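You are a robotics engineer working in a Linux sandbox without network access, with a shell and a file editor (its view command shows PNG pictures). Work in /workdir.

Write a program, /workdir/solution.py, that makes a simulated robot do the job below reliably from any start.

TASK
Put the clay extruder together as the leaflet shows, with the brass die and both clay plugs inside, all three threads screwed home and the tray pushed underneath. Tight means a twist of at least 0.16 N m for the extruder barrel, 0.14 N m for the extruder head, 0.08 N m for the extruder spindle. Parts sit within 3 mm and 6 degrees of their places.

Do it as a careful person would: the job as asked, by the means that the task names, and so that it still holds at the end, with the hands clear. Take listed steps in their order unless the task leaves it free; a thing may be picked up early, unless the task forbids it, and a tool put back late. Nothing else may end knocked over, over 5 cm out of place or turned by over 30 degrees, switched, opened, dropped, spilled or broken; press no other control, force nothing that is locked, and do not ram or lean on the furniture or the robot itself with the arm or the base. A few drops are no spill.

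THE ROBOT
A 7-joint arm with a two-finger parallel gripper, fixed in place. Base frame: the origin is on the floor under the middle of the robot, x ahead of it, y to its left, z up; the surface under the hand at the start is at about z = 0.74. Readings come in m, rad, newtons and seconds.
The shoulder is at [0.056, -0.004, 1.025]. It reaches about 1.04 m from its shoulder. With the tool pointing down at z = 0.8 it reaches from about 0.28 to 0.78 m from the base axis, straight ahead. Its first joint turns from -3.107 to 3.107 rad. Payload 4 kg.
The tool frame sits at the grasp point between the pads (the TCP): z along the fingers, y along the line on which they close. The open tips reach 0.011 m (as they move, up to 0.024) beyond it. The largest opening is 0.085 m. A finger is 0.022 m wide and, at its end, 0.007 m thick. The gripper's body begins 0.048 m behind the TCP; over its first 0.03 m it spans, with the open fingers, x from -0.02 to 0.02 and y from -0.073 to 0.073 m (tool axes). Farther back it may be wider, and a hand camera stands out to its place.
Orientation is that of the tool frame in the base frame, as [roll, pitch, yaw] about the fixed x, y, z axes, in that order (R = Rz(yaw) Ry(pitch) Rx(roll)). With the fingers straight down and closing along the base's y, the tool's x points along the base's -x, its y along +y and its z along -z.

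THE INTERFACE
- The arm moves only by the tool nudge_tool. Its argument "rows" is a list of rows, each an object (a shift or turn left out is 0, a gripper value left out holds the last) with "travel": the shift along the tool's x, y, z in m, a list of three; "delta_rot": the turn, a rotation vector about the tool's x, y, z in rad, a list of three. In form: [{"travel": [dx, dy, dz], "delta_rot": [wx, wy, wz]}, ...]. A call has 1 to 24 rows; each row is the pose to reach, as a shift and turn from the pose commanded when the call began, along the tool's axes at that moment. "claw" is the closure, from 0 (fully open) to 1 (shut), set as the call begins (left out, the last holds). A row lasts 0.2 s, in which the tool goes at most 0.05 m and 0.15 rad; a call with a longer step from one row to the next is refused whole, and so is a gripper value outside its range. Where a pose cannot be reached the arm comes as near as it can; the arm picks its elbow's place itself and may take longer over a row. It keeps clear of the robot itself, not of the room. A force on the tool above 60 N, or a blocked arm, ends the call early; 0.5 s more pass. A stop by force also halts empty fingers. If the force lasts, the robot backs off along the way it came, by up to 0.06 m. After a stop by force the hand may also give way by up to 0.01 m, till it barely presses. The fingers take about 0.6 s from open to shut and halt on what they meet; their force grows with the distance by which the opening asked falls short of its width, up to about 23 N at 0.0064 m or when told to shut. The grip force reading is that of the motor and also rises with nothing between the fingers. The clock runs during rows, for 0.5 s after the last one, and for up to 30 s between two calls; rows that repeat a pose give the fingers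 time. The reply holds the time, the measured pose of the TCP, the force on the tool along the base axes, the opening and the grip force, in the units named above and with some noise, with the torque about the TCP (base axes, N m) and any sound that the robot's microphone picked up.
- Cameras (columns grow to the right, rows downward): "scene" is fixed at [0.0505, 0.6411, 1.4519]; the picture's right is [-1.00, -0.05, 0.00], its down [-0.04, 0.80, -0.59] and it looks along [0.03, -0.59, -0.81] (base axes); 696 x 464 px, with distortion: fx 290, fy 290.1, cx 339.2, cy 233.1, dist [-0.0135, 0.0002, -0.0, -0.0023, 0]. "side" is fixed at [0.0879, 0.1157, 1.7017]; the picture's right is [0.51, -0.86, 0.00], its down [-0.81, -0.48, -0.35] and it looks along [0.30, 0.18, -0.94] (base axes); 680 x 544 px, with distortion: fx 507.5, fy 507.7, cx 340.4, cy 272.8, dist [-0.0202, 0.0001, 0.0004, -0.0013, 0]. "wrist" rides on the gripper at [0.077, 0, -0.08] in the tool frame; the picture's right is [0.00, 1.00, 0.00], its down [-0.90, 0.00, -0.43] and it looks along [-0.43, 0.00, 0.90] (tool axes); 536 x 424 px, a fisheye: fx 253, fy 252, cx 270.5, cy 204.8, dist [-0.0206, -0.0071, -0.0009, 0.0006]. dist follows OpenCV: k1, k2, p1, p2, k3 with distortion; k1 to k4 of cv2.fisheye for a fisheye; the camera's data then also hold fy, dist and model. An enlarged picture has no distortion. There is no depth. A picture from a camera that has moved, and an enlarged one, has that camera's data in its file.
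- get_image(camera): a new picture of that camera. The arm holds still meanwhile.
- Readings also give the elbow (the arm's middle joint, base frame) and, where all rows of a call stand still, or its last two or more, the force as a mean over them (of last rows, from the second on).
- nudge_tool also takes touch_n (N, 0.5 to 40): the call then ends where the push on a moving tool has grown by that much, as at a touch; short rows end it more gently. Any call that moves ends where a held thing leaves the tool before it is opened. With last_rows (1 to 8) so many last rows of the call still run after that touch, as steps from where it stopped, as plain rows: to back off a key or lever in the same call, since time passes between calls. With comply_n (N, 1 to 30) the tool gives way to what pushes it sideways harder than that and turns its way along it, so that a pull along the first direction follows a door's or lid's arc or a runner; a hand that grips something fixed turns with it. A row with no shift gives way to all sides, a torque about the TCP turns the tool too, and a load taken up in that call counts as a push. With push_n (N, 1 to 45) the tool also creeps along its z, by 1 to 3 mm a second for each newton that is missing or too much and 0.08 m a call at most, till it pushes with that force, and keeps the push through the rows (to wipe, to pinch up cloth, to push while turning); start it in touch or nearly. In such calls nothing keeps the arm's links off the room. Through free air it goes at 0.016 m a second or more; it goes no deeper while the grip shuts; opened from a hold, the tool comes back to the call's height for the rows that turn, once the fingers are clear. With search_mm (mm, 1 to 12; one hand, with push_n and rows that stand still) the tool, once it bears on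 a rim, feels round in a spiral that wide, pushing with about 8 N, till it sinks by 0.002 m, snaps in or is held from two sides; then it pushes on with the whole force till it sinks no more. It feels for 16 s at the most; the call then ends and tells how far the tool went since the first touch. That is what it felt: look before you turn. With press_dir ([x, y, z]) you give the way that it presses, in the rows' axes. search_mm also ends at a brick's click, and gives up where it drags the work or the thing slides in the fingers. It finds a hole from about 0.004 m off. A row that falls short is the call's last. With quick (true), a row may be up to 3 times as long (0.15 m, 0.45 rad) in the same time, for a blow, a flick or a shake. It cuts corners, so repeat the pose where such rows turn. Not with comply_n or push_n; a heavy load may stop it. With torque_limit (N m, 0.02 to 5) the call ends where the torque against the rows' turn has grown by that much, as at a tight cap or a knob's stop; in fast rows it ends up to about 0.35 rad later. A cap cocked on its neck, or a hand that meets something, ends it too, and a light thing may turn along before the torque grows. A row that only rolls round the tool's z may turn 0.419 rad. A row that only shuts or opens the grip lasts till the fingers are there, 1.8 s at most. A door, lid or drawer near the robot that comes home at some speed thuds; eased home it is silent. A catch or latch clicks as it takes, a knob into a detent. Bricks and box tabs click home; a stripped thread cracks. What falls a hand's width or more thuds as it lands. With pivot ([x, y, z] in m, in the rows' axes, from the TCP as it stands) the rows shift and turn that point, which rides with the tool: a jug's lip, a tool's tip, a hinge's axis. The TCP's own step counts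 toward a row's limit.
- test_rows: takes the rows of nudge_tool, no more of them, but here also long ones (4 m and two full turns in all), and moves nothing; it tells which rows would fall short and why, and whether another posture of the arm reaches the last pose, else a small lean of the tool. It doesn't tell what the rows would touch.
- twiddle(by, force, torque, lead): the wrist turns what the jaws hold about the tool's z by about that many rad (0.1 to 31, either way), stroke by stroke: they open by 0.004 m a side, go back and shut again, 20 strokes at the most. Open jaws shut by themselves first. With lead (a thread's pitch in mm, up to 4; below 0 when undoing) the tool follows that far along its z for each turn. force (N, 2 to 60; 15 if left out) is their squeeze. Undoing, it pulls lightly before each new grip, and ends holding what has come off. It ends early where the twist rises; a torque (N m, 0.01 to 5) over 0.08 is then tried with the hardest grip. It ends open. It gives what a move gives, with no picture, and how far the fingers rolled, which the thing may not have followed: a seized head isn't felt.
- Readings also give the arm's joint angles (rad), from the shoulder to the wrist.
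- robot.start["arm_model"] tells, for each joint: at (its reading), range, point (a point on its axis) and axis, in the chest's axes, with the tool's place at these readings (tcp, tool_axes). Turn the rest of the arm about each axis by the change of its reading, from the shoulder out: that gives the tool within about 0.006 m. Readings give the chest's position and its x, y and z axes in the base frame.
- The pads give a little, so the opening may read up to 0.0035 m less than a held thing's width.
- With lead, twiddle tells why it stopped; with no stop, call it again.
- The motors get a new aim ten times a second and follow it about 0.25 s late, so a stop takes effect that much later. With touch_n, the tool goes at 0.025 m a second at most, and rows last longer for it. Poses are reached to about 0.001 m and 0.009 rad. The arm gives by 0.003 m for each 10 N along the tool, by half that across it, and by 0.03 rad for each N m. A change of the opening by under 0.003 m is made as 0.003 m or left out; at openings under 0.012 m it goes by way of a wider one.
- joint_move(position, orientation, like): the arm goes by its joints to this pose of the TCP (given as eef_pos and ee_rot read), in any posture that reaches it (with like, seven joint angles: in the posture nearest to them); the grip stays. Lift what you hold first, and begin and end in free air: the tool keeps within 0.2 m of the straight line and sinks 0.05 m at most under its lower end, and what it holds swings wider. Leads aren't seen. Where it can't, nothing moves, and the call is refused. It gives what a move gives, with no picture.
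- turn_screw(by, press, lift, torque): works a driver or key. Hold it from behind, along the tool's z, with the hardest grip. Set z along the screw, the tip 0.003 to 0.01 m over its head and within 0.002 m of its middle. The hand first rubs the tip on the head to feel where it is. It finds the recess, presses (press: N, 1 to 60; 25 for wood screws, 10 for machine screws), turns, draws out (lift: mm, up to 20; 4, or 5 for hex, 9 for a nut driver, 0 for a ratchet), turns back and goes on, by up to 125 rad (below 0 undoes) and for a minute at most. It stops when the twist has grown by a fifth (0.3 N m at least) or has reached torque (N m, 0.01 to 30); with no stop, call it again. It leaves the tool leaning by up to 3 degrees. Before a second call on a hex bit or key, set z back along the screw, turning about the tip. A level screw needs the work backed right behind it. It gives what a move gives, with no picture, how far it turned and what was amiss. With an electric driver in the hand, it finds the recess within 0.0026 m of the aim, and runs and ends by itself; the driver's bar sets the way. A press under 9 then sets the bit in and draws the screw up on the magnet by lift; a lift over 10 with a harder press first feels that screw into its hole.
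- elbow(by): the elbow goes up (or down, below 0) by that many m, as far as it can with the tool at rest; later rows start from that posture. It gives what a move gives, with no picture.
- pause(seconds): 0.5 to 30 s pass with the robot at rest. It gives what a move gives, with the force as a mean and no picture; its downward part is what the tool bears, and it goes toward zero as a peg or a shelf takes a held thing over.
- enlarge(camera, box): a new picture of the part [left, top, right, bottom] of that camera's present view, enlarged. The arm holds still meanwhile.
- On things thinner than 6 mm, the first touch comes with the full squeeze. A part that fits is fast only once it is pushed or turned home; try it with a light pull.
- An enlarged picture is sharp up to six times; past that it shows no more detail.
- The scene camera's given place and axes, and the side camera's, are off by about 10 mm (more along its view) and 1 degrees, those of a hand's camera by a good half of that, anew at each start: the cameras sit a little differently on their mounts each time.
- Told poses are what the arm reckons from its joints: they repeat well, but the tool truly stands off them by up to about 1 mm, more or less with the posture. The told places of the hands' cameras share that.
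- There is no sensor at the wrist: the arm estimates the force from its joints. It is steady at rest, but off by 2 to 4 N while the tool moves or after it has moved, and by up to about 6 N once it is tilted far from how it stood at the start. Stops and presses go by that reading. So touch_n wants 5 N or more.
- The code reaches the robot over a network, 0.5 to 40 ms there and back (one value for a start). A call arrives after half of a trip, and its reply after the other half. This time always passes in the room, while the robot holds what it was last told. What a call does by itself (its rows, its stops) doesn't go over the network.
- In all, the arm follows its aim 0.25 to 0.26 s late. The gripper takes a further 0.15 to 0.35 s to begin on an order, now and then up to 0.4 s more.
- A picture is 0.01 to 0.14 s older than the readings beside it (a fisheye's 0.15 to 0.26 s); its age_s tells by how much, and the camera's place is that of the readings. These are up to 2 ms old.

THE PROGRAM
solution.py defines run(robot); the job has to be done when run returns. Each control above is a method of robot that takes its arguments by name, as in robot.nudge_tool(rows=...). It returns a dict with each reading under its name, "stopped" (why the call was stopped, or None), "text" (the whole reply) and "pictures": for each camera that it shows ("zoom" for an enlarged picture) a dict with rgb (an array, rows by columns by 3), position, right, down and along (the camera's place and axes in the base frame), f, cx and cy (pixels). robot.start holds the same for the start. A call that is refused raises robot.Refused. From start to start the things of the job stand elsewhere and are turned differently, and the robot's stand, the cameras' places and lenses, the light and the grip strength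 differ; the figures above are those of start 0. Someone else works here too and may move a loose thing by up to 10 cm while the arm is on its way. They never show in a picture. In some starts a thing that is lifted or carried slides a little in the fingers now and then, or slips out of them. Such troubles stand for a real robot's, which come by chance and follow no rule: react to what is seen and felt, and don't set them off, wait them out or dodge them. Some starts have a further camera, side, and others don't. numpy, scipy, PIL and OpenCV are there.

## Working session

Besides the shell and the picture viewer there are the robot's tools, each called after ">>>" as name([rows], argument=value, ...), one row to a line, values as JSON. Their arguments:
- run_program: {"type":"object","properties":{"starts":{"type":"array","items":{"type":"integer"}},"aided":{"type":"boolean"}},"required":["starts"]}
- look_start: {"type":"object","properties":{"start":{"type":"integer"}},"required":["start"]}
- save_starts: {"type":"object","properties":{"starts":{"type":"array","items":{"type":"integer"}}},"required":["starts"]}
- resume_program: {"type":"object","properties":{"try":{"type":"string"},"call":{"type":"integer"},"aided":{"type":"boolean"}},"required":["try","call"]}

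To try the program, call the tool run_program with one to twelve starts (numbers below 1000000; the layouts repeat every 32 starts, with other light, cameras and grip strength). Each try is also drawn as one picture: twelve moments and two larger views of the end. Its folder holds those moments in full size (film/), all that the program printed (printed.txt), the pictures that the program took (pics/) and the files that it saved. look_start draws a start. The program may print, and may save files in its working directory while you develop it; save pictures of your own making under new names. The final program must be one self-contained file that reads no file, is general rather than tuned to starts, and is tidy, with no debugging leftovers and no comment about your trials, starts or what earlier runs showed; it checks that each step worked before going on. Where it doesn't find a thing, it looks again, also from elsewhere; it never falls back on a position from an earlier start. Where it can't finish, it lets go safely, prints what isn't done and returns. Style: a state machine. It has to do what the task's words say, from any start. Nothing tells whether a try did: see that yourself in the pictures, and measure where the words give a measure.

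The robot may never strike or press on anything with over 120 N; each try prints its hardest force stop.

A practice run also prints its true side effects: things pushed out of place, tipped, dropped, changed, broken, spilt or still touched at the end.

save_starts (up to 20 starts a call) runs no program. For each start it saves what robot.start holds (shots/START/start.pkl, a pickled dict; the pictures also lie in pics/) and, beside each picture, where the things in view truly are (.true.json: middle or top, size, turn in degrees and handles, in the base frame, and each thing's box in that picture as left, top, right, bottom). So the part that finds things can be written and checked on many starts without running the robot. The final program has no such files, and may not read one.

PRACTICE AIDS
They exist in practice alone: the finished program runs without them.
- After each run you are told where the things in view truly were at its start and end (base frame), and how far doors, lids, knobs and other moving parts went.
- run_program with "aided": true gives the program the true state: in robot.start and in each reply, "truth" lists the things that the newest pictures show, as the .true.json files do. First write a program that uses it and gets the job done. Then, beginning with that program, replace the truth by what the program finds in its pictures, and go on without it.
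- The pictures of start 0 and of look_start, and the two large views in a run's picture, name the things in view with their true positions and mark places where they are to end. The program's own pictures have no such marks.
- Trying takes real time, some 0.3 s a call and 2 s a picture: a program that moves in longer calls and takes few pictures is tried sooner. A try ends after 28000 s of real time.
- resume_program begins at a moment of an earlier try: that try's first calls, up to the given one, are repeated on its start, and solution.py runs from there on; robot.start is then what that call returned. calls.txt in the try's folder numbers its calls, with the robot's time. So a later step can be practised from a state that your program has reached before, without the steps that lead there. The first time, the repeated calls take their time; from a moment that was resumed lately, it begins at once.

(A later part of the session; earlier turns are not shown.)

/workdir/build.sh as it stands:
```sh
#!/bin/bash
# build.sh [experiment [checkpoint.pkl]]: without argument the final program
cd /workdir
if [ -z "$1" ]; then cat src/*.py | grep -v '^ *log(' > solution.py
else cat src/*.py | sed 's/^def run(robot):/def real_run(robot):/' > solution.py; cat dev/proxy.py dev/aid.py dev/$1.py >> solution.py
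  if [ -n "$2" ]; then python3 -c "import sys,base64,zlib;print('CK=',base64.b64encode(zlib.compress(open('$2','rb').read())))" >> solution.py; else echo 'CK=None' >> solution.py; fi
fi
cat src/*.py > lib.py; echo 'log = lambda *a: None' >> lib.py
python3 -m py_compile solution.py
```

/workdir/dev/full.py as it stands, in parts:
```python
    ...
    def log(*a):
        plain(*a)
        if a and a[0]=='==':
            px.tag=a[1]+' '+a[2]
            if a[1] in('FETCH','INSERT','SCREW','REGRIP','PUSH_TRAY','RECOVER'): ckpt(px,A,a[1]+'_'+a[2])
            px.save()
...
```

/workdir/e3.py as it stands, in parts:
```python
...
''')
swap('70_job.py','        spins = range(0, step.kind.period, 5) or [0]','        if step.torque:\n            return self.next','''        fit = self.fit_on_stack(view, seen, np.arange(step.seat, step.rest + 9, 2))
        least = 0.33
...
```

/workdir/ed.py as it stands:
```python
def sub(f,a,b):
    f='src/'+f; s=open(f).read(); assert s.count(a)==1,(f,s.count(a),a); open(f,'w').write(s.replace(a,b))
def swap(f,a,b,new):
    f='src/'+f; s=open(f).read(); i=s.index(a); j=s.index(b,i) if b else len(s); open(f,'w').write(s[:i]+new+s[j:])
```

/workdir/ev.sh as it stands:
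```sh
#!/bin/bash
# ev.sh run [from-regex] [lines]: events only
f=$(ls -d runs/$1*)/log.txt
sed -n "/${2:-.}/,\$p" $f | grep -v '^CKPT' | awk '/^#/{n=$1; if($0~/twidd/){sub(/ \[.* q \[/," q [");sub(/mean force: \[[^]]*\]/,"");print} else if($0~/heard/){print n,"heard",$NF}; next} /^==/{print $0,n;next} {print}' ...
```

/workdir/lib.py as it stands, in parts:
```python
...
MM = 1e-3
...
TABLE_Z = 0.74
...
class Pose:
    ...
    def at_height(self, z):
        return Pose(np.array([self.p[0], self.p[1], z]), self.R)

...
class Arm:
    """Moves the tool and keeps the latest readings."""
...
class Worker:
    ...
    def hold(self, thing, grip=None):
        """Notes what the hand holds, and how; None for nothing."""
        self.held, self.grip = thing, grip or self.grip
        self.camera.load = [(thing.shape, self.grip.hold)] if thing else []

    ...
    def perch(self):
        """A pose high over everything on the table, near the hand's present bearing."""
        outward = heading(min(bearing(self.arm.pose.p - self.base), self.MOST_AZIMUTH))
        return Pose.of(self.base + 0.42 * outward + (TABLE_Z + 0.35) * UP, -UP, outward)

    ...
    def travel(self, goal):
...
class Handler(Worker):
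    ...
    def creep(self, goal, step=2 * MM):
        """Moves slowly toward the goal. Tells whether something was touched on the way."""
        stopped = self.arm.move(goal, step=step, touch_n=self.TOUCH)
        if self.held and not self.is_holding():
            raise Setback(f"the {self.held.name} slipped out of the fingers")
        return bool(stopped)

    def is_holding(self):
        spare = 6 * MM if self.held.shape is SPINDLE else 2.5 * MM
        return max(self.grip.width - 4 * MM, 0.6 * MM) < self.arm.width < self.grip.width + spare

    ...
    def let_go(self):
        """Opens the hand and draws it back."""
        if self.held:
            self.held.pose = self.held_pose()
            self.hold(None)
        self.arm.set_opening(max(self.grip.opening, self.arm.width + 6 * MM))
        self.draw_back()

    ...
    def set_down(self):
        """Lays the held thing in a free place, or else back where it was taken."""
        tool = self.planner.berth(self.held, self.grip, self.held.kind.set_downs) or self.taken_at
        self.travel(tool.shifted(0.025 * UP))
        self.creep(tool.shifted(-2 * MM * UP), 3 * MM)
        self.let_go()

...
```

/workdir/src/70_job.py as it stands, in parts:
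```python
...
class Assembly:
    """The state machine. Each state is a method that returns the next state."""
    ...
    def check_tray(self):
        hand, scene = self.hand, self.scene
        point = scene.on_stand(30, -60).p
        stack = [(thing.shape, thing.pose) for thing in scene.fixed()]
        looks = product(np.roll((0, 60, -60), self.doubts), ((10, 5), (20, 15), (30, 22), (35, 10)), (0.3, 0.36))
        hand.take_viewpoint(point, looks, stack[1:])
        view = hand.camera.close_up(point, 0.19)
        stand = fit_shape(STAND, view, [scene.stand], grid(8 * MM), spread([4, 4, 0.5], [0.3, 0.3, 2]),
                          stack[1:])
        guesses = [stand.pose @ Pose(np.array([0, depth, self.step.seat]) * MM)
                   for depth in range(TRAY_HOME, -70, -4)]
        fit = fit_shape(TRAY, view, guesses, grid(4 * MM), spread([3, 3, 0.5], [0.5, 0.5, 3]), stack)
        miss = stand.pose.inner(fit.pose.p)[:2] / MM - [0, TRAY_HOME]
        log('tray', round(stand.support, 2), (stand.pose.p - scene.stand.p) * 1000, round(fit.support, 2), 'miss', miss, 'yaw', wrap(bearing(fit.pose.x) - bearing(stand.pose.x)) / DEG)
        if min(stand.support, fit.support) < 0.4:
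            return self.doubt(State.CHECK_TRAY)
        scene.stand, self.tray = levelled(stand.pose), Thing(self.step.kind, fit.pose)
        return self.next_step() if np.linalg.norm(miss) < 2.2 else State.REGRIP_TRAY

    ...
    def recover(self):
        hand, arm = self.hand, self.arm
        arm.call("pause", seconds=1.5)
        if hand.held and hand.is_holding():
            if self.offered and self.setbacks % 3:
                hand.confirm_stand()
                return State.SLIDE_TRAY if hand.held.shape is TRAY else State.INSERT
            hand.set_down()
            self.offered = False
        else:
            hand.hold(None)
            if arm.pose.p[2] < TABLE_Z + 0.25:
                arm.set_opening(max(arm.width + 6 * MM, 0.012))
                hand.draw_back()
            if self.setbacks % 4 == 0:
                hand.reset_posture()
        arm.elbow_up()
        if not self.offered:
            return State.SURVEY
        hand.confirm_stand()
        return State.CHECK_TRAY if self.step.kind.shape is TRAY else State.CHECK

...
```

```bash
cd /workdir && cat src/35_fit.py src/40_scene.py
```

```text
# ---------------------------------------------------------------- fitting shapes to edges

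@dataclass
class Fit:
    pose: Pose
    support: float = 0.0    # the share of the shape's visible edges that the picture shows
    merit: float = -1e3     # grows with the length of the edges shown, falls with that of the others


def spread(shift, tilt, frame=np.eye(3)):
    """Stiffness of a prior that lets a pose go by these shifts (mm) and turns (degrees)."""
    both = np.kron(np.eye(2), frame)
    return both @ np.diag(1 / np.r_[np.array(shift) * MM, np.array(tilt) * DEG] ** 2) @ both.T


def grid(reach, first=(1, 0, 0), second=(0, 1, 0)):
    """Shifts in a plane, up to the reach."""
    steps = np.linspace(-reach, reach, 2 * min(round(reach / (0.8 * MM)), 20) + 1)
    u, v = (a.reshape(-1, 1) for a in np.meshgrid(steps, steps))
    return (u * first + v * second)[(u * u + v * v).ravel() <= 1.05 * reach ** 2]


def nudged(pose, change, centre):
    R = turn(change[3:])
    return Pose(centre + R @ (pose.p - centre) + change[:3], R @ pose.R)


def edge_field(view, blur):
    """Per pixel, the doubled direction of the edge there, fading where there is none."""
    gx, gy = (cv2.Sobel(view.smooth, cv2.CV_32F, *d, scale=1 / 8) for d in ((1, 0), (0, 1)))
    xx, xy, yy = (cv2.GaussianBlur((a * b).sum(2), (0, 0), 1.0)
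                  for a, b in ((gx, gx), (gx, gy), (gy, gy)))
    return cv2.GaussianBlur(np.dstack([xx - yy, 2 * xy]) / (xx + yy + 16)[..., None], (0, 0), blur)


def search(shape, view, guesses, shifts, beside=()):
    """The guesses, each moved by the shift that suits it best, the likeliest first."""
    centre = guesses[0].outer(shape.middle)
    scale = view.lens["f"] / np.linalg.norm(centre - view.eye.p)
    lines = edge_field(view, max(0.7, 0.4 * scale * np.linalg.norm(shifts[0] - shifts[1 % len(shifts)])))
    ranked = []
    for guess in guesses:
        _, pixels, normals = view.edges(shape, guess, beside, 300)
        if len(pixels) < 12:
            continue
        (nx, ny), centre = normals.T, guess.outer(shape.middle)
        moves = view.pixels(centre + shifts) - view.pixels(centre)
        found = view.sample(pixels[None] + moves[:, None], lines)
        score = (found[..., 0] * (nx * nx - ny * ny) + found[..., 1] * 2 * nx * ny).mean(1)
        ranked.append((score.max(), guess.shifted(shifts[score.argmax()])))
    return [pose for _, pose in sorted(ranked, key=lambda entry: -entry[0])]


def refine(shape, view, pose, prior, beside=(), anchor=None, reaches=(1.6, 1.1, 0.8, 0.55, 0.4, 0.3)):
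    """Draws the shape's edges onto the picture's; the prior holds the pose to the anchor."""
    anchor = anchor or pose
    scale = view.lens["f"] / np.linalg.norm(pose.outer(shape.middle) - view.eye.p)
    for reach in np.maximum(np.array(reaches) * MM * scale, 1.2):
        points, pixels, normals = view.edges(shape, pose, beside)
        if len(points) < 20:
            return Fit(pose)
        centre = pose.outer(shape.middle)
        J = np.column_stack([
            ((view.pixels(nudged(pose, 1e-5 * d, centre).outer(points)) - pixels) * normals).sum(1)
            for d in np.eye(6)]) / 1e-5
        offset, weight = view.nearest_edges(pixels, normals, reach)
        drift = np.r_[centre - anchor.outer(shape.middle), rotvec(pose.R @ anchor.R.T)]
        change = np.zeros(6)
        for _ in range(3):
            trust = 0.15 * weight * np.clip(1 - ((offset - J @ change) / (1.6 * reach)) ** 2, 0, 1) ** 2
            change = np.linalg.solve(J.T @ (J * trust[:, None]) + prior,
                                     J.T @ (trust * offset) - prior @ drift)
        pose = nudged(pose, change, centre)
    hits = weight * np.exp(-((offset - J @ change) / reach) ** 2)
    _, cell = np.unique(pixels // (2 * MM * scale) @ [1, 1e4], return_inverse=True)
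    shown = ndimage.maximum(hits, cell, np.arange(cell.max() + 1))
    drift += change
    return Fit(pose, hits.mean(), np.sum(shown - 0.4) - 0.4 * min(drift @ prior @ drift, 50))


def fit_shape(shape, view, guesses, shifts, prior, beside=(), tries=4):
    fits = [refine(shape, view, pose, prior, beside)
            for pose in search(shape, view, guesses, shifts, beside)[:tries]]
    return max(fits, key=lambda fit: fit.merit, default=Fit(guesses[0]))


# ---------------------------------------------------------------- what is on the table

@dataclass(frozen=True)
class Pinch:
    """A way to hold a round part, in mm and degrees."""
    width: float
    height: float       # of the point on the part's axis that lies between the pads
    inset: float        # how far the fingertips pass that point
    leans: tuple        # of the tool from the part's axis; 0 is from the top
    offset: float = 0   # of the pads, away from the table, so that their corners clear it


@dataclass(frozen=True)
class Kind:
    name: str
    shape: Shape
    colours: tuple = ()
    rests: tuple = (0,)         # tilts in which it may be found
    period: int = 0             # the turn about its axis after which it looks the same; 0 if round
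    pinches: tuple = ()
    set_downs: tuple = (0,)     # tilts at which it may be let go on the table, the best first
    least_merit: float = 13     # of a fit that is believed


def either_way(*leans):
    return tuple(side * lean for lean in leans for side in (1, -1))


SLIGHT = (0, *either_way(8, 16), 26)
ANY_WAY = (0, 12, 24, 36, 90, 147, 163, 180)
KINDS = {kind.name: kind for kind in [
    Kind("stand", STAND),
    Kind("holder", HOLDER),
    Kind("tray", TRAY, ("yellow",), (0,), 180,
         (Pinch(2.6, 15, 4, (40, 34)), Pinch(2.6, 15, 4, (-40, -34))), (0,), 24),
    Kind("barrel", BARREL, ("grey",), (0, 84, 95, 106, 180), 0,
         (Pinch(44, 74, 12, SLIGHT), Pinch(44, 48, 13, either_way(45, 60, 75, 90)),
          Pinch(44, 48, 6, either_way(45, 60, 75, 90)), Pinch(44, 42, 13, either_way(110, 135)),
          Pinch(44, 42, 6, either_way(110, 135))), (0, 95), 20),
    Kind("head", HEAD, ("red",), ANY_WAY, 0,
         (Pinch(55, 11, 6, SLIGHT), Pinch(55, 13, 6, either_way(45, 60), 3),
          Pinch(24.8, 23, 5, SLIGHT), Pinch(55, 7, 8, either_way(90, 110, 135, 160))), (0, 25, 50, 90)),
    Kind("die", DIE, ("yellow",), ANY_WAY, 0,
         (Pinch(41, 12.5, 5.5, SLIGHT), Pinch(41, 12, 4, either_way(45, 60), 4),
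          Pinch(41, 9, 10, either_way(90)), Pinch(41, 4.5, 3.5, either_way(135), 5)), (0, 25, 50, 90)),
    Kind("other die", DIE, ("red", "blue"), (0, 12, 24, 36)),
    Kind("spindle", SPINDLE, ("grey",), (0, 74, 180), 60,
         (Pinch(41, 61, 9, SLIGHT), Pinch(41, 61, 8, either_way(35, 50, 75)),
          Pinch(12, 25, 8, either_way(105, 120, 135, 150))), (74, 55, 35), 17),
    Kind("piston", PISTON, ("green",), (0, 12, 24, 36, 90, 107, 124, 180), 0,
         (Pinch(16, 20, 7, SLIGHT), Pinch(16, 21, 4, either_way(45), 3),
          Pinch(35, 5, 8, either_way(90, 110, 135, 160))), (0, 25, 50, 90)),
    Kind("plug", PLUG, ("grey",), (0, 15, 30, 60, 75, 90), 0,
         (Pinch(34, 19, 6, SLIGHT), Pinch(34, 15, 7, either_way(45, 60, 90))), (0, 30, 90))]}


def all_round(pose):
    """The pose, turned about its own axis in steps."""
    level = np.cross(pose.z, UP)
    if np.linalg.norm(level) > 0.05:
        pose = Pose.of(pose.p, pose.z, level)
    return [pose @ spun(angle * DEG) for angle in range(0, 360, 15)]


@dataclass(eq=False)
class Thing:
    kind: Kind
    pose: Pose

    shape = property(lambda self: self.kind.shape)
    name = property(lambda self: self.kind.name)
    centre = property(lambda self: self.pose.outer(self.shape.middle))
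    points = property(lambda self: self.pose.outer(self.shape.skin))
    tilt = property(lambda self: angle_between(self.pose.z, UP))

    def alike(self):
        """The poses in which the thing would offer the same hold."""
        if self.kind.period and self.tilt < 25 * DEG:
            return [self.pose @ spun(angle * DEG) for angle in range(0, 360, self.kind.period)]
        if self.shape is PLUG:
            upended = self.pose.shifted(PLUG.height * self.pose.z) @ pitched(np.pi)
            return all_round(self.pose) + all_round(upended)
        return all_round(self.pose)


class Scene:
    def __init__(self):
        self.stand = None           # the stand's pose
        self.stack = []             # (kind, height) of the parts that are in place
        self.loose = []
        self.boards = []
        self.clutter = np.zeros((0, 3))
        self.table = None           # the outline of the table's top

    def on_stand(self, height, depth=0.0):
        return self.stand @ Pose(np.array([0, depth, height]) * MM)

    def fixed(self):
        if self.stand is None:
            return []
        return [Thing(kind, self.on_stand(height)) for kind, height in [(KINDS["stand"], 0), *self.stack]]

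    def top(self):
        """The highest part of the stack that shows from all sides."""
        return [thing for thing in self.fixed() if thing.shape in (STAND, BARREL, HEAD)][-1]

    def all(self, name):
        return [thing for thing in self.loose if thing.name == name]

    def forget(self, thing):
        self.loose = [other for other in self.loose if other is not thing]

    @contextmanager
    def including(self, thing):
        """Counts the thing as an obstacle for a while."""
        self.loose.append(thing)
        try:
            yield
        finally:
            self.forget(thing)

    def floor(self, points, margin=0.0):
        """The height of the table, the board or the stand's plate under each point."""
        height = np.full(np.shape(points)[:-1], TABLE_Z)
        slabs = [(board, BOARD, BOARD_TOP) for board in self.boards]
        for pose, shape, top in slabs + [(self.stand, STAND, PLATE_TOP)] * bool(self.stand):
            over = (np.abs(pose.inner(points)[..., :2]) < shape.high[:2] + margin).all(-1)
            height = np.where(over, TABLE_Z + top, height)
        return height

    def resting(self, shape, pose):
        """The pose, raised or lowered until the shape touches the table or a board."""
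        points = pose.outer(shape.skin)
        return pose.shifted(UP * (self.floor(points) - points[:, 2]).max())

    def near(self, point, *without):
        """(shape, pose) of the things that may hide what is at the point."""
        return [(thing.shape, thing.pose) for thing in self.fixed() + self.loose
                if thing not in without and thing.shape is not HOLDER
                and np.linalg.norm((thing.centre - point)[:2]) < 0.13]

    def room(self, *without):
        clouds = [thing.points for thing in self.fixed() + self.loose if thing not in without]
        return Room(self, np.vstack(clouds + [self.clutter]))


class Room:
    """Tells how near the hand and its load come to everything else."""
    FAR = 0.03
    SHARES = np.array(np.meshgrid(*[[0, 0.5, 1]] * 3)).reshape(3, -1).T

    def __init__(self, scene, points):
        self.scene = scene
        self.points = points

    def distance(self, frame, low, high):
        local = frame.inner(self.points)
        local = local[((local > low.min(0) - self.FAR) & (local < high.max(0) + self.FAR)).all(1)]
        outside = np.maximum(np.maximum(low[:, None] - local, local - high[:, None]), 0)
        return np.sqrt((outside ** 2).sum(2).min(initial=self.FAR ** 2))

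    def headroom(self, frame, low, high):
        """How high each box is over the table and the boards."""
        points = frame.outer(low[:, None] + self.SHARES * (high - low)[:, None])
        return (points[..., 2] - self.scene.floor(points, 4 * MM)).min(1)

    def gap(self, tool, opening):
        """The hand's clearance; the fingers may come nearer to the table than the rest."""
        low, high = hand_boxes(opening)
        headroom = self.headroom(tool, low, high)
        least = min(4 * (headroom[:6].min() - 1 * MM), headroom[6:].min() - 5 * MM)
        return least if least <= 0 else min(least, self.distance(tool, low, high))

    def load_gap(self, shape, pose):
        """The load's clearance, as of a box for the tray and a cylinder for the rest."""
        low, high = shape.low[None], shape.high[None]
        headroom = self.headroom(pose, low, high)[0]
        if shape is TRAY:
            return min(headroom, self.distance(pose, low, high))
        x, y, z = pose.inner(self.points).T
        outside = np.hypot(x, y) - shape.high[:2].max(), np.maximum(-z, z - shape.height)
        return min(headroom, self.FAR, np.hypot(*np.maximum(outside, 0)).min())
```

```bash
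cd /workdir && cat src/45_look.py src/47_chart.py
```

```text
# ---------------------------------------------------------------- finding a thing's pose

def resting_guesses(scene, kind, eye, spot):
    """The poses in which a thing can lie with its patch of colour in line with eye and spot."""
    patch = UP * 61 * MM if kind.shape is SPINDLE else kind.shape.middle
    guesses = []
    for tilt in kind.rests:
        if tilt % 180:
            ways = range(0, 360, 6 if kind.shape.size > 0.075 else 24 if tilt < 30 else 15)
        else:
            ways = range(0, kind.period, 5) or [0]
        for way in ways:
            pose = spun(way * DEG) @ pitched(tilt * DEG) @ spun(30 * DEG)
            height = spot[2]
            for _ in range(2):
                point = eye + (spot - eye) * (height - eye[2]) / (spot[2] - eye[2])
                pose = scene.resting(kind.shape, Pose(point - pose.R @ patch, pose.R))
                height = pose.outer(patch)[2]
            guesses.append(pose)
    return guesses


def find_pose(scene, kind, view, eye, spot, beside=()):
    """The best fit of a thing that lies somehow near the line from the eye to the spot."""
    reach = 6 * MM + 0.16 * kind.shape.size
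    guesses = search(kind.shape, view, resting_guesses(scene, kind, eye, spot), grid(reach), beside)
    level = [pose for sign in (1, -1) for pose in [p for p in guesses if sign * p.z[2] > 0.999][:1]]
    fits = []
    for pose in level + [pose for pose in guesses[:5] if pose not in level]:
        flat = pose in level
        prior = spread([5, 5, 1.5], [1, 1, 5]) if flat else spread([5, 5, 2.5], [6, 6, 6])
        fit = refine(kind.shape, view, scene.resting(kind.shape, pose), prior, beside)
        fits.append(replace(fit, merit=fit.merit + 3 * flat))
    return max(fits, key=lambda fit: fit.merit, default=Fit(Pose(spot)))


def fit_stand(view, stand, turns=range(0, 180, 4), depths=(-24, -8, 8, 24), reach=0.04):
    """The stand's best fit in a view that may be off in any way; turns in degrees, depths in mm."""
    guesses = [(stand @ spun(angle * DEG)).shifted(depth * MM * unit(stand.p - view.eye.p))
               for angle in turns for depth in depths]
    return fit_shape(STAND, view, guesses, grid(reach), spread([6, 6, 8], [1, 1, 2]))


def calibrate(camera, views, spot):
    """Finds the camera's true mount, and the stand's pose, from several views of the stand."""
    points = STAND.points[::25]

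    def unknowns(x):
        mount = nudged(camera.told_mount, x[:6], camera.told_mount.p)
        return mount, Pose(np.r_[x[6:8], TABLE_Z]) @ spun(x[8])

    def misfit(x):
        mount, pose = unknowns(x)
        errors = [unit((tool @ mount).inner(pose.outer(points))) - seen for tool, seen in sights]
        return np.r_[np.ravel(errors) / 0.01, x[:3] / (8 * MM), x[3:6] / (0.7 * DEG)]

    camera.mount = camera.told_mount
    rough = max((fit_stand(view, levelled(Pose(spot))) for view in views[:2]), key=lambda fit: fit.merit).pose
    x = np.r_[np.zeros(6), rough.p[:2], bearing(rough.x)]
    passes = [((0, -2, 2), range(-36, 37, 6), 0.03), ((0,), (0,), 6 * MM), ((0,), (0,), 3 * MM)]
    for turns, depths, reach in passes:
        ways = [[fit_stand(view, unknowns(x)[1] @ spun(flip), turns, depths, reach) for view in views]
                for flip in (0, np.pi)]
        flip = np.argmax([sum(fit.merit for fit in fits) for fits in ways])
        log('calibrate', np.round([[fit.support for fit in fits] for fits in ways], 2).tolist())
        x[8] += flip * np.pi
        sights = [(view.told @ camera.told_mount.inverse(), unit(view.eye.inner(fit.pose.outer(points))))
                  for view, fit in zip(views, ways[flip]) if fit.support > 0.45]
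        if len(sights) < 3:
            raise Setback("the stand is not seen well enough to measure it")
        x = least_squares(misfit, x, loss="soft_l1", x_scale=0.01).x
        camera.mount = unknowns(x)[0]
    return unknowns(x)[1]


# ---------------------------------------------------------------- charting the table by colour

# Tints (log red/green, log blue/green, brightness), from glare to shade.
PALETTE = {
    "table": [(-.12, -.24, -.05), (-.09, -.21, 0), (-.18, -.28, -.11), (-.2, -.25, -.2)],
    "wood": [(.11, -.32, .07), (.16, -.42, .04), (.22, -.5, -.04), (.32, -.62, -.12)],
    "teal": [(-.18, .01, -.01), (-.09, -.03, .02), (-.29, .05, -.1), (-.35, 0, -.3)],
    "yellow": [(.04, -.55, .09), (.08, -.8, .05), (.16, -1.15, -.01), (.28, -1.55, -.13)],
    "grey": [(0, 0, .14), (.03, -.13, .07), (.02, -.08, .02), (.07, -.08, -.04), (.08, -.06, -.12),
             (.05, 0, -.3)],
    "green": [(-.13, -.4, .03), (-.33, -.36, 0), (-.55, -.5, -.05), (-.9, -.75, -.15)],
    "red": [(.3, -.16, .04), (.7, -.28, -.05), (1.3, -.33, -.17)],
    "blue": [(-.45, .2, .06), (-.85, .6, -.08)]}


def colour_names(view):
    """The palette's name for each pixel, with table and wood taken as the light's measure."""
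    logs = np.log(view.smooth + 8)
    a, b, light = logs[..., 0] - logs[..., 1], logs[..., 2] - logs[..., 1], logs.mean(2) / 4
    tints = np.dstack([a, b, light])
    table = (a < -0.05) & (b < -0.1) & (light > 0.875)
    wood = (a > 0.05) & (a < 0.3) & (b > -0.65) & (b < -0.22) & (light > 1.15)
    if min(table.sum(), wood.sum()) > 500:
        tints -= (np.median(tints[table], 0) + np.median(tints[wood], 0)) / 2 - [0.01, -0.3, 0]
    else:
        tints -= [0, 0, 1.2]
    gaps = [np.min([((tints - np.float32(tint)) ** 2).sum(2) for tint in shades], 0)
            for shades in PALETTE.values()]
    return np.array(list(PALETTE))[np.argmin(gaps, 0)]


def disc(radius):
    return cv2.getStructuringElement(cv2.MORPH_ELLIPSE, (2 * round(radius / Chart.CELL) + 1,) * 2)


def patches(mask, least_radius, least_area):
    """The mask's connected patches, less what is thinner than the radius, the largest first."""
    opened = cv2.morphologyEx(mask.astype(np.uint8), cv2.MORPH_OPEN, disc(least_radius))
    _, labels, stats, _ = cv2.connectedComponentsWithStats(opened)
    areas = stats[1:, cv2.CC_STAT_AREA] * Chart.CELL ** 2
    return [Chart.GRID[labels == k + 1] for k in np.argsort(-areas) if areas[k] > least_area]


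def outline_of(points):
    return cv2.convexHull(np.float32(points[:, :2]))[:, 0]


def depth_inside(outline, points):
    """How far the points lie inside a convex outline."""
    sides = unit(np.roll(outline, -1, 0) - outline)
    inward = sides[:, ::-1] * [-1, 1]
    return (np.asarray(points)[..., :2] @ inward.T - (outline * inward).sum(1)).min(-1)


class Chart:
    """A wide view's colours, laid out on the plane of the boards' tops."""
    CELL = 3 * MM
    REACH = 1.2
    GRID = np.dstack(np.meshgrid(*[np.arange(-REACH, REACH, CELL)] * 2, [TABLE_Z + BOARD_TOP]))

    def __init__(self, view):
        self.view, self.eye = view, view.eye.p
        self.near = np.linalg.norm(self.GRID[..., :2] - self.eye[:2], axis=2)
        seen = self.near < 0.7
        seen[seen] = view.shows(self.GRID[seen])
        u, v = np.round(view.pixels(self.GRID[seen])).astype(int).T
        names = colour_names(view)[v, u]
        self.masks = {name: np.zeros_like(seen) for name in PALETTE}
        for name, mask in self.masks.items():
            mask[seen] = names == name

    @classmethod
    def area(cls, outline):
        cells = np.round((outline + cls.REACH) / cls.CELL).astype(np.int32)
        return cv2.fillConvexPoly(np.zeros(cls.GRID.shape[:2], np.uint8), cells, 1)

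    def shadow(self, points):
        """Where the points appear on the chart."""
        rays = points - self.eye
        return self.eye + rays * ((TABLE_Z + BOARD_TOP - self.eye[2]) / rays[:, 2:])

    def claim(self, points, colours=PALETTE):
        """Takes what the points cover off the chart."""
        area = cv2.dilate(self.area(outline_of(self.shadow(points))), disc(3 * MM)) > 0
        for colour in colours:
            self.masks[colour][area] = False

    def is_bare(self, points):
        """Whether the view shows nothing but table or wood at all these points."""
        cells = np.clip((self.shadow(points)[:, :2] + self.REACH) / self.CELL, 0, len(self.near) - 1)
        column, row = cells.astype(int).T
        return (self.masks["table"][row, column] | self.masks["wood"][row, column]).all()


@dataclass
class Sighting:
    """A patch of colour that may be a part."""
    colour: str
    chart: Chart
    spot: np.ndarray


def next_sighting(charts, colour, area):
    """The patch of that colour in the area that is likeliest to be a part, or None."""
    def doubt(sighting):
        spot, eye = sighting.spot, sighting.chart.eye
        ray = spot + np.linspace(0, 0.07, 8)[:, None] * unit(eye - spot)
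        glare = any(chart.is_bare(ray) for chart in charts)
        return glare + np.linalg.norm((spot - eye)[:2])

    for radius in (12 * MM, 3 * MM):
        found = [Sighting(colour, chart, patch.mean(0)) for chart in charts
                 for patch in patches(chart.masks[colour] & area & (chart.near < 0.45), radius, 4e-4)]
        if found:
            return min(found, key=doubt)
    return None


def anywhere(charts, colour):
    return np.any([chart.masks[colour] for chart in charts], 0)


def find_table(charts):
    found = patches(anywhere(charts, "table"), 9 * MM, 0.01)
    if not found:
        raise Setback("the table is not in view")
    return outline_of(np.vstack(found))


def find_boards(charts, table):
    boards = []
    for patch in patches(anywhere(charts, "wood") & (Chart.area(table) > 0), 15 * MM, 0.04):
        centre, (width, length), angle = cv2.minAreaRect(np.float32(patch[:, :2]))
        guess = Pose(np.r_[centre, TABLE_Z]) @ spun((angle + 90 * (width > length)) * DEG)
        view = min(charts, key=lambda chart: np.linalg.norm(chart.eye - guess.p)).view
        guesses = [guess @ spun(step * DEG) for step in range(-6, 7, 2)]
        boards.append(fit_shape(BOARD, view, guesses, grid(0.02), spread([8, 8, 1], [0.2, 0.2, 3])).pose)
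    return boards


def find_leaflet(chart, table):
    """Points on the leaflet, which leans back from the edge that faces the camera."""
    paper = np.any([chart.masks[colour] for colour in ("grey", "red", "teal")], 0) & (Chart.area(table) > 0)
    paper = cv2.morphologyEx(paper.astype(np.uint8), cv2.MORPH_CLOSE, disc(6 * MM))
    for patch in patches(ndimage.binary_fill_holes(paper), 33 * MM, 0.03)[:1]:
        feet = []
        for angle in bearing(patch.mean(0) - chart.eye) + np.arange(-50, 51) * DEG:
            depths = np.sort(patch @ heading(angle))
            marks = depths[0] + np.arange(0, 0.08, 1.5 * MM)
            before, at, after = (np.searchsorted(depths, marks + k * 9 * MM) for k in (-1, 0, 1))
            widening = (after - at) - (at - before)
            feet.append((widening.max(), angle, marks[widening.argmax()]))
        _, angle, depth = max(feet)
        foot = Pose(depth * heading(angle) + TABLE_Z * UP) @ spun(angle - np.pi / 2)
        along, behind, _ = foot.inner(patch).T
        along = along[behind < 0.035]
        return foot.outer([[x, 0.36 * z, z] for z in np.arange(0, 0.28, 8 * MM)
                           for x in np.arange(along.min() - 0.012, along.max() + 0.016, 8 * MM)])
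    return np.zeros((0, 3))


def find_cloth(charts, table):
    """Points on a box round any yellow thing that is too large to be a part."""
    found = patches(anywhere(charts, "yellow") & (Chart.area(table) > 0), 21 * MM, 0.018)[:1]
    return np.vstack([np.zeros((0, 3))] + [patch[::5] + z * UP for patch in found for z in (0, 0.03, 0.06)])
```

```bash
cd /workdir; ls dev; cat dev/proxy.py dev/aid.py dev/full.py; ./ev.sh 025_start368 '== FETCH tray' 50
```

```text
aid.py
base.py
e1.py
e2.py
e3.py
e4.py
e5.py
e6.py
e7.py
e8.py
e9.py
full.py
proxy.py
tight.py


# ======================= development only =======================
import pickle, time, traceback
np.set_printoptions(precision=4, suppress=True, linewidth=200)
_t0 = time.time()
_log = open('log.txt', 'w')
def log(*a):
    print(*a, file=_log, flush=True)
class Proxy:
    def __init__(s, robot):
        s._r = robot; s.start = robot.start; s.Refused = robot.Refused; s.n = 0; s.shots = []; s.state = robot.start; s.truth = {}; s.tag = ''
        s._truth(robot.start)
    def _truth(s, r):
        for n in set(t['name'] for t in r.get('truth') or []):
            s.truth[n] = [t for t in r['truth'] if t['name'] == n]
    def T(s, n, i=0):
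        return [t for k, v in s.truth.items() if n in k for t in v][i]
    def __getattr__(s, name):
        def f(**kw):
            try: r = getattr(s._r, name)(**kw)
            except s.Refused as e:
                log('REFUSED', name, e); raise
            s.n += 1; s._truth(r)
            opt = {k: (round(v, 3) if isinstance(v, float) else v) for k, v in kw.items() if k not in ('rows', 'like', 'position', 'orientation')}
            if 'eef_pos' in r:
                s.state = r
                known = ('time_s', 'eef_pos', 'ee_rot', 'ft_force', 'moment', 'width', 'gripper_force', 'joint angles', 'elbow', 'chest', 'joints allow')
                extra = [l for l in r['text'].split('\n') if not l.startswith(known)]
                log('#%d %.1f/%d %s' % (s.n, r['time_s'], time.time() - _t0, name[:5]), len(kw.get('rows', [])), opt or '', np.round(np.array(r['eef_pos']) * 1000, 1), 'F', r['ft_force'], 'M', r['moment'], 'w%.1f g%.0f' % (r['width'] * 1000, r['gripper_force']), 'q', np.round(r['joint angles'], 2), ' | '.join(extra))
            elif r.get('pictures'):
                for k, pc in r['pictures'].items():
                    pc = dict(pc); pc['jpg'] = cv2.imencode('.jpg', pc.pop('rgb')[:, :, ::-1], [cv2.IMWRITE_JPEG_QUALITY, 97, cv2.IMWRITE_JPEG_SAMPLING_FACTOR, cv2.IMWRITE_JPEG_SAMPLING_FACTOR_444])[1].tobytes()
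                    s.shots.append(dict(n=s.n, tag=s.tag, kind=k, pic=pc, opt=opt, truth=r.get('truth'), state={k: v for k, v in s.state.items() if k not in ('pictures', 'truth')}))
                log('#%d pic %d' % (s.n, len(s.shots) - 1), s.tag, opt)
            else: log('#%d' % s.n, name, r['text'])
            return r
        return f
    def save(s):
        st = dict(s.start); st['pictures'] = {k: {a: b for a, b in v.items() if a != 'rgb'} for k, v in st.get('pictures', {}).items()}
        pickle.dump(dict(start=st, shots=s.shots), open('shots.pkl', 'wb'))
def run(robot):
    px = Proxy(robot)
    try: experiment(px)
    except Exception:
        log(traceback.format_exc()); print(traceback.format_exc()[-600:])
    finally: px.save()
def from_truth(px, H):
    names = {'stand': 'stand', 'brass': 'die', 'barrel': 'barrel', 'plug': 'plug', 'piston': 'piston', 'extruder head': 'head', 'spindle': 'spindle', 'tray': 'tray', 'star die': 'other die', 'ribbon die': 'other die'}
    H.scene.things.clear(); H.scene.boards.clear()
    for k, l in px.truth.items():
        for t in l:
            c = np.array(t['centre']); R = turn(UP * t['yaw'] * DEG)
            if 'board' in k: H.scene.boards.append(Pose(c, R))
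            for a, b in names.items():
                if a in k:
                    kind = KINDS[b]
                    H.scene.things.append(Thing(kind, Pose(c - R @ kind.shape.middle, R)))
                    H.scene.things[-1].truth = t
    for t in H.scene.all('spindle'):
        H.scene.things.append(Thing(KINDS['holder'], t.pose))
import io, base64, zlib
class _P(pickle.Pickler):
    def persistent_id(s, o):
        if isinstance(o, Proxy): return ('robot',)
        if isinstance(o, Kind): return ('kind', o.name)
        if isinstance(o, type) and globals().get(o.__name__) is o and o.__module__ == __name__: return ('cls', o.__name__)
    def reducer_override(s, o):
        if isinstance(o, np.ndarray) and o.ndim == 3 and o.size > 100000: return np.zeros, (o.shape, o.dtype)
        return NotImplemented
def ckpt(px, obj, name):
    _P(open('ck_%d_%s.pkl' % (px.n, name), 'wb'), 2).dump(obj); log('CKPT', name, px.n)
def restore(px):
    class U(pickle.Unpickler):
        def persistent_load(s, p): return px if p[0] == 'robot' else KINDS[p[1]] if p[0] == 'kind' else globals()[p[1]]
    return U(io.BytesIO(zlib.decompress(base64.b64decode(CK)))).load()
def experiment(px):
    global log
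    A=Assembly(px); plain=log
    def log(*a):
        plain(*a)
        if a and a[0]=='==':
            px.tag=a[1]+' '+a[2]
            if a[1] in('FETCH','INSERT','SCREW','REGRIP','PUSH_TRAY','RECOVER'): ckpt(px,A,a[1]+'_'+a[2])
            px.save()
    A.run()
_fs=fit_shape
def _overlay(shape,view,fit,beside):
    im=view.rgb[:,:,::-1].copy(); _,px,nm=view.edges(shape,fit.pose,beside)
    for p in px: cv2.circle(im,tuple(np.round(p).astype(int).tolist()),1,(255,0,255),-1)
    n=view.camera.arm.robot.n; _overlay.k[n]=_overlay.k.get(n,0)+1
    cv2.imwrite('fit_%04d_%d.jpg'%(n,_overlay.k[n]),im,[cv2.IMWRITE_JPEG_QUALITY,85])
_overlay.k={}
def fit_shape(shape,view,guesses,shifts,prior,beside=(),tries=4):
    f=_fs(shape,view,guesses,shifts,prior,beside,tries)
    if not view.camera.arm.robot.tag.startswith('SURVEY') and _overlay.k.get(view.camera.arm.robot.n,0)<3: _overlay(shape,view,f,beside)
    return f
== FETCH tray 
take tray lean 40 0.69 [-0.037 0.177 0.277] tilt 1.2 1.7
hold tray 0.82 114 0.83 117 [ 0.5 0.5 -0.4 -0.3 1.1 -0.3] [ 0.2 0.6 0.2 -0.8 1.2 -0.7]
== SLIDE_TRAY tray #279
share 0.772
#280 heard one
SETBACK the arm was stopped on its way: stopped in row 10: the held thing left the tool; the commanded pose is now the measured one
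== RECOVER tray #280
refind stand 0.59 58 [-0.225 -0.565 -1.121]
== CHECK_TRAY tray #286
tray 0.59 [ 1.037 1.009 -0.275] 0.06 miss [-2.890 0.374] yaw -0.147
== CHECK_TRAY tray #288
tray 0.57 [ 0.858 0.521 -0.371] 0.05 miss [ 2.925 -0.724] yaw 0.052
== SURVEY tray #290
refind stand 0.57 60 [ 0.635 0.117 -0.512 ]
survey boards [(([0.210, 0.669, 0.739]), 140), (([0.585, 0.246, 0.739]), 138)] clutter [2065, 3003]
identify blue [0.072 0.642] [('other die', (0.84), 62)] T 0 [0.075 0.641 0.759]
identify red [0.199 0.531] [('head', (0.16), -48), ('other die', (0.78), 61)] T 1 [0.205 0.529 0.758]
identify yellow [0.618 0.182] [('tray', (0.73), 117), ('die', (0.09), -22)] T 1 [0.614 0.185 0.761]
== FETCH tray #310
take tray lean 40 0.63 [ 0.62 -1.712 0.347] tilt 0.5 1.7
hold tray 0.8 109 0.84 119 [-0.6 0.8 -0.5 -0.3 -1.2 -0.3] [-1. 0.9 0.2 -1. -1.6 -0.9]
== SLIDE_TRAY tray #319
share 0.798
sight stand 0.65 72 [-0.8 0.6 0.6]
hold tray 0.81 110 0.76 101 [-0.1 1.1 -0.4 -0.1 -0.3 -0.1] [-0.3 1.1 0.4 0.4 5. 0.3]
== SEAT_TRAY tray #326
seated [ 0.195 -21.120 11.518] None
== CHECK_TRAY tray #335
tray 0.48 [-0.197 1.765 -0.545] 0.71 miss [-0.177 -0.463] yaw -0.103
== FINISH #337
```

```bash
cd /workdir
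python3 - <<'E'
from ed import *
sub('70_job.py', """        looks = product(np.roll((0, 60, -60), self.doubts), ((10, 5), (20, 15), (30, 22), (35, 10)), (0.3, 0.36))
""", """        sides = np.roll((0, 60, -60), self.doubts)
        looks = product(sides, ((10, 5), (20, 15), (30, 22), (35, 10)), (0.3, 0.36))
""")
sub('70_job.py', """        if hand.held and hand.is_holding():
            hand.set_down()
        hand.hold(None)
        hand.travel(hand.perch())
""", """        if hand.held and hand.is_holding():
            try:
                hand.set_down()
            except (Setback, self.robot.Refused):
                if hand.creep(self.arm.pose.at_height(TABLE_Z + 0.02), 5 * MM):
                    hand.let_go()
        hand.hold(None)
        hand.travel(hand.perch())
""")
E
cat > dev/slip.py <<'E'
exec_full = True
E
cat dev/full.py > dev/slip.py; cat >> dev/slip.py <<'E'
_exp=experiment
def experiment(px):
    rng=np.random.default_rng(int(abs(px.start['eef_pos'][0]*1e4)+abs(px.start['eef_pos'][1]*1e5)))
    doomed=set(rng.choice(8,3,replace=False).tolist())
    log('DOOMED',sorted(doomed))
    _hover=Assembly.hover; _follow=Arm.follow; st={'on':False}
    def hover(self,lift,top):
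        k=8-len(self.steps)
        st['on']=k in doomed; doomed.discard(k); st['name']=self.step.name
        try: return _hover(self,lift,top)
        finally: st['on']=False
    def follow(self,poses,**o):
        if st['on'] and len(poses)>4:
            st['on']=False
            k=int(rng.integers(1,len(poses)-2))
            _follow(self,poses[:k])
            log('INJECT',st['name'],k,len(poses),np.round(self.pose.p*1000))
            _follow(self,poses[k:k+3],claw=float(np.clip(1-(self.width+0.01)/self.OPENING,0,1)))
            self.stopped='injected slip of '+st['name']
            return self.stopped
        return _follow(self,poses,**o)
    Assembly.hover=hover; Arm.follow=follow
    _exp(px)
E
./build.sh slip
```

```text
(no output)
```

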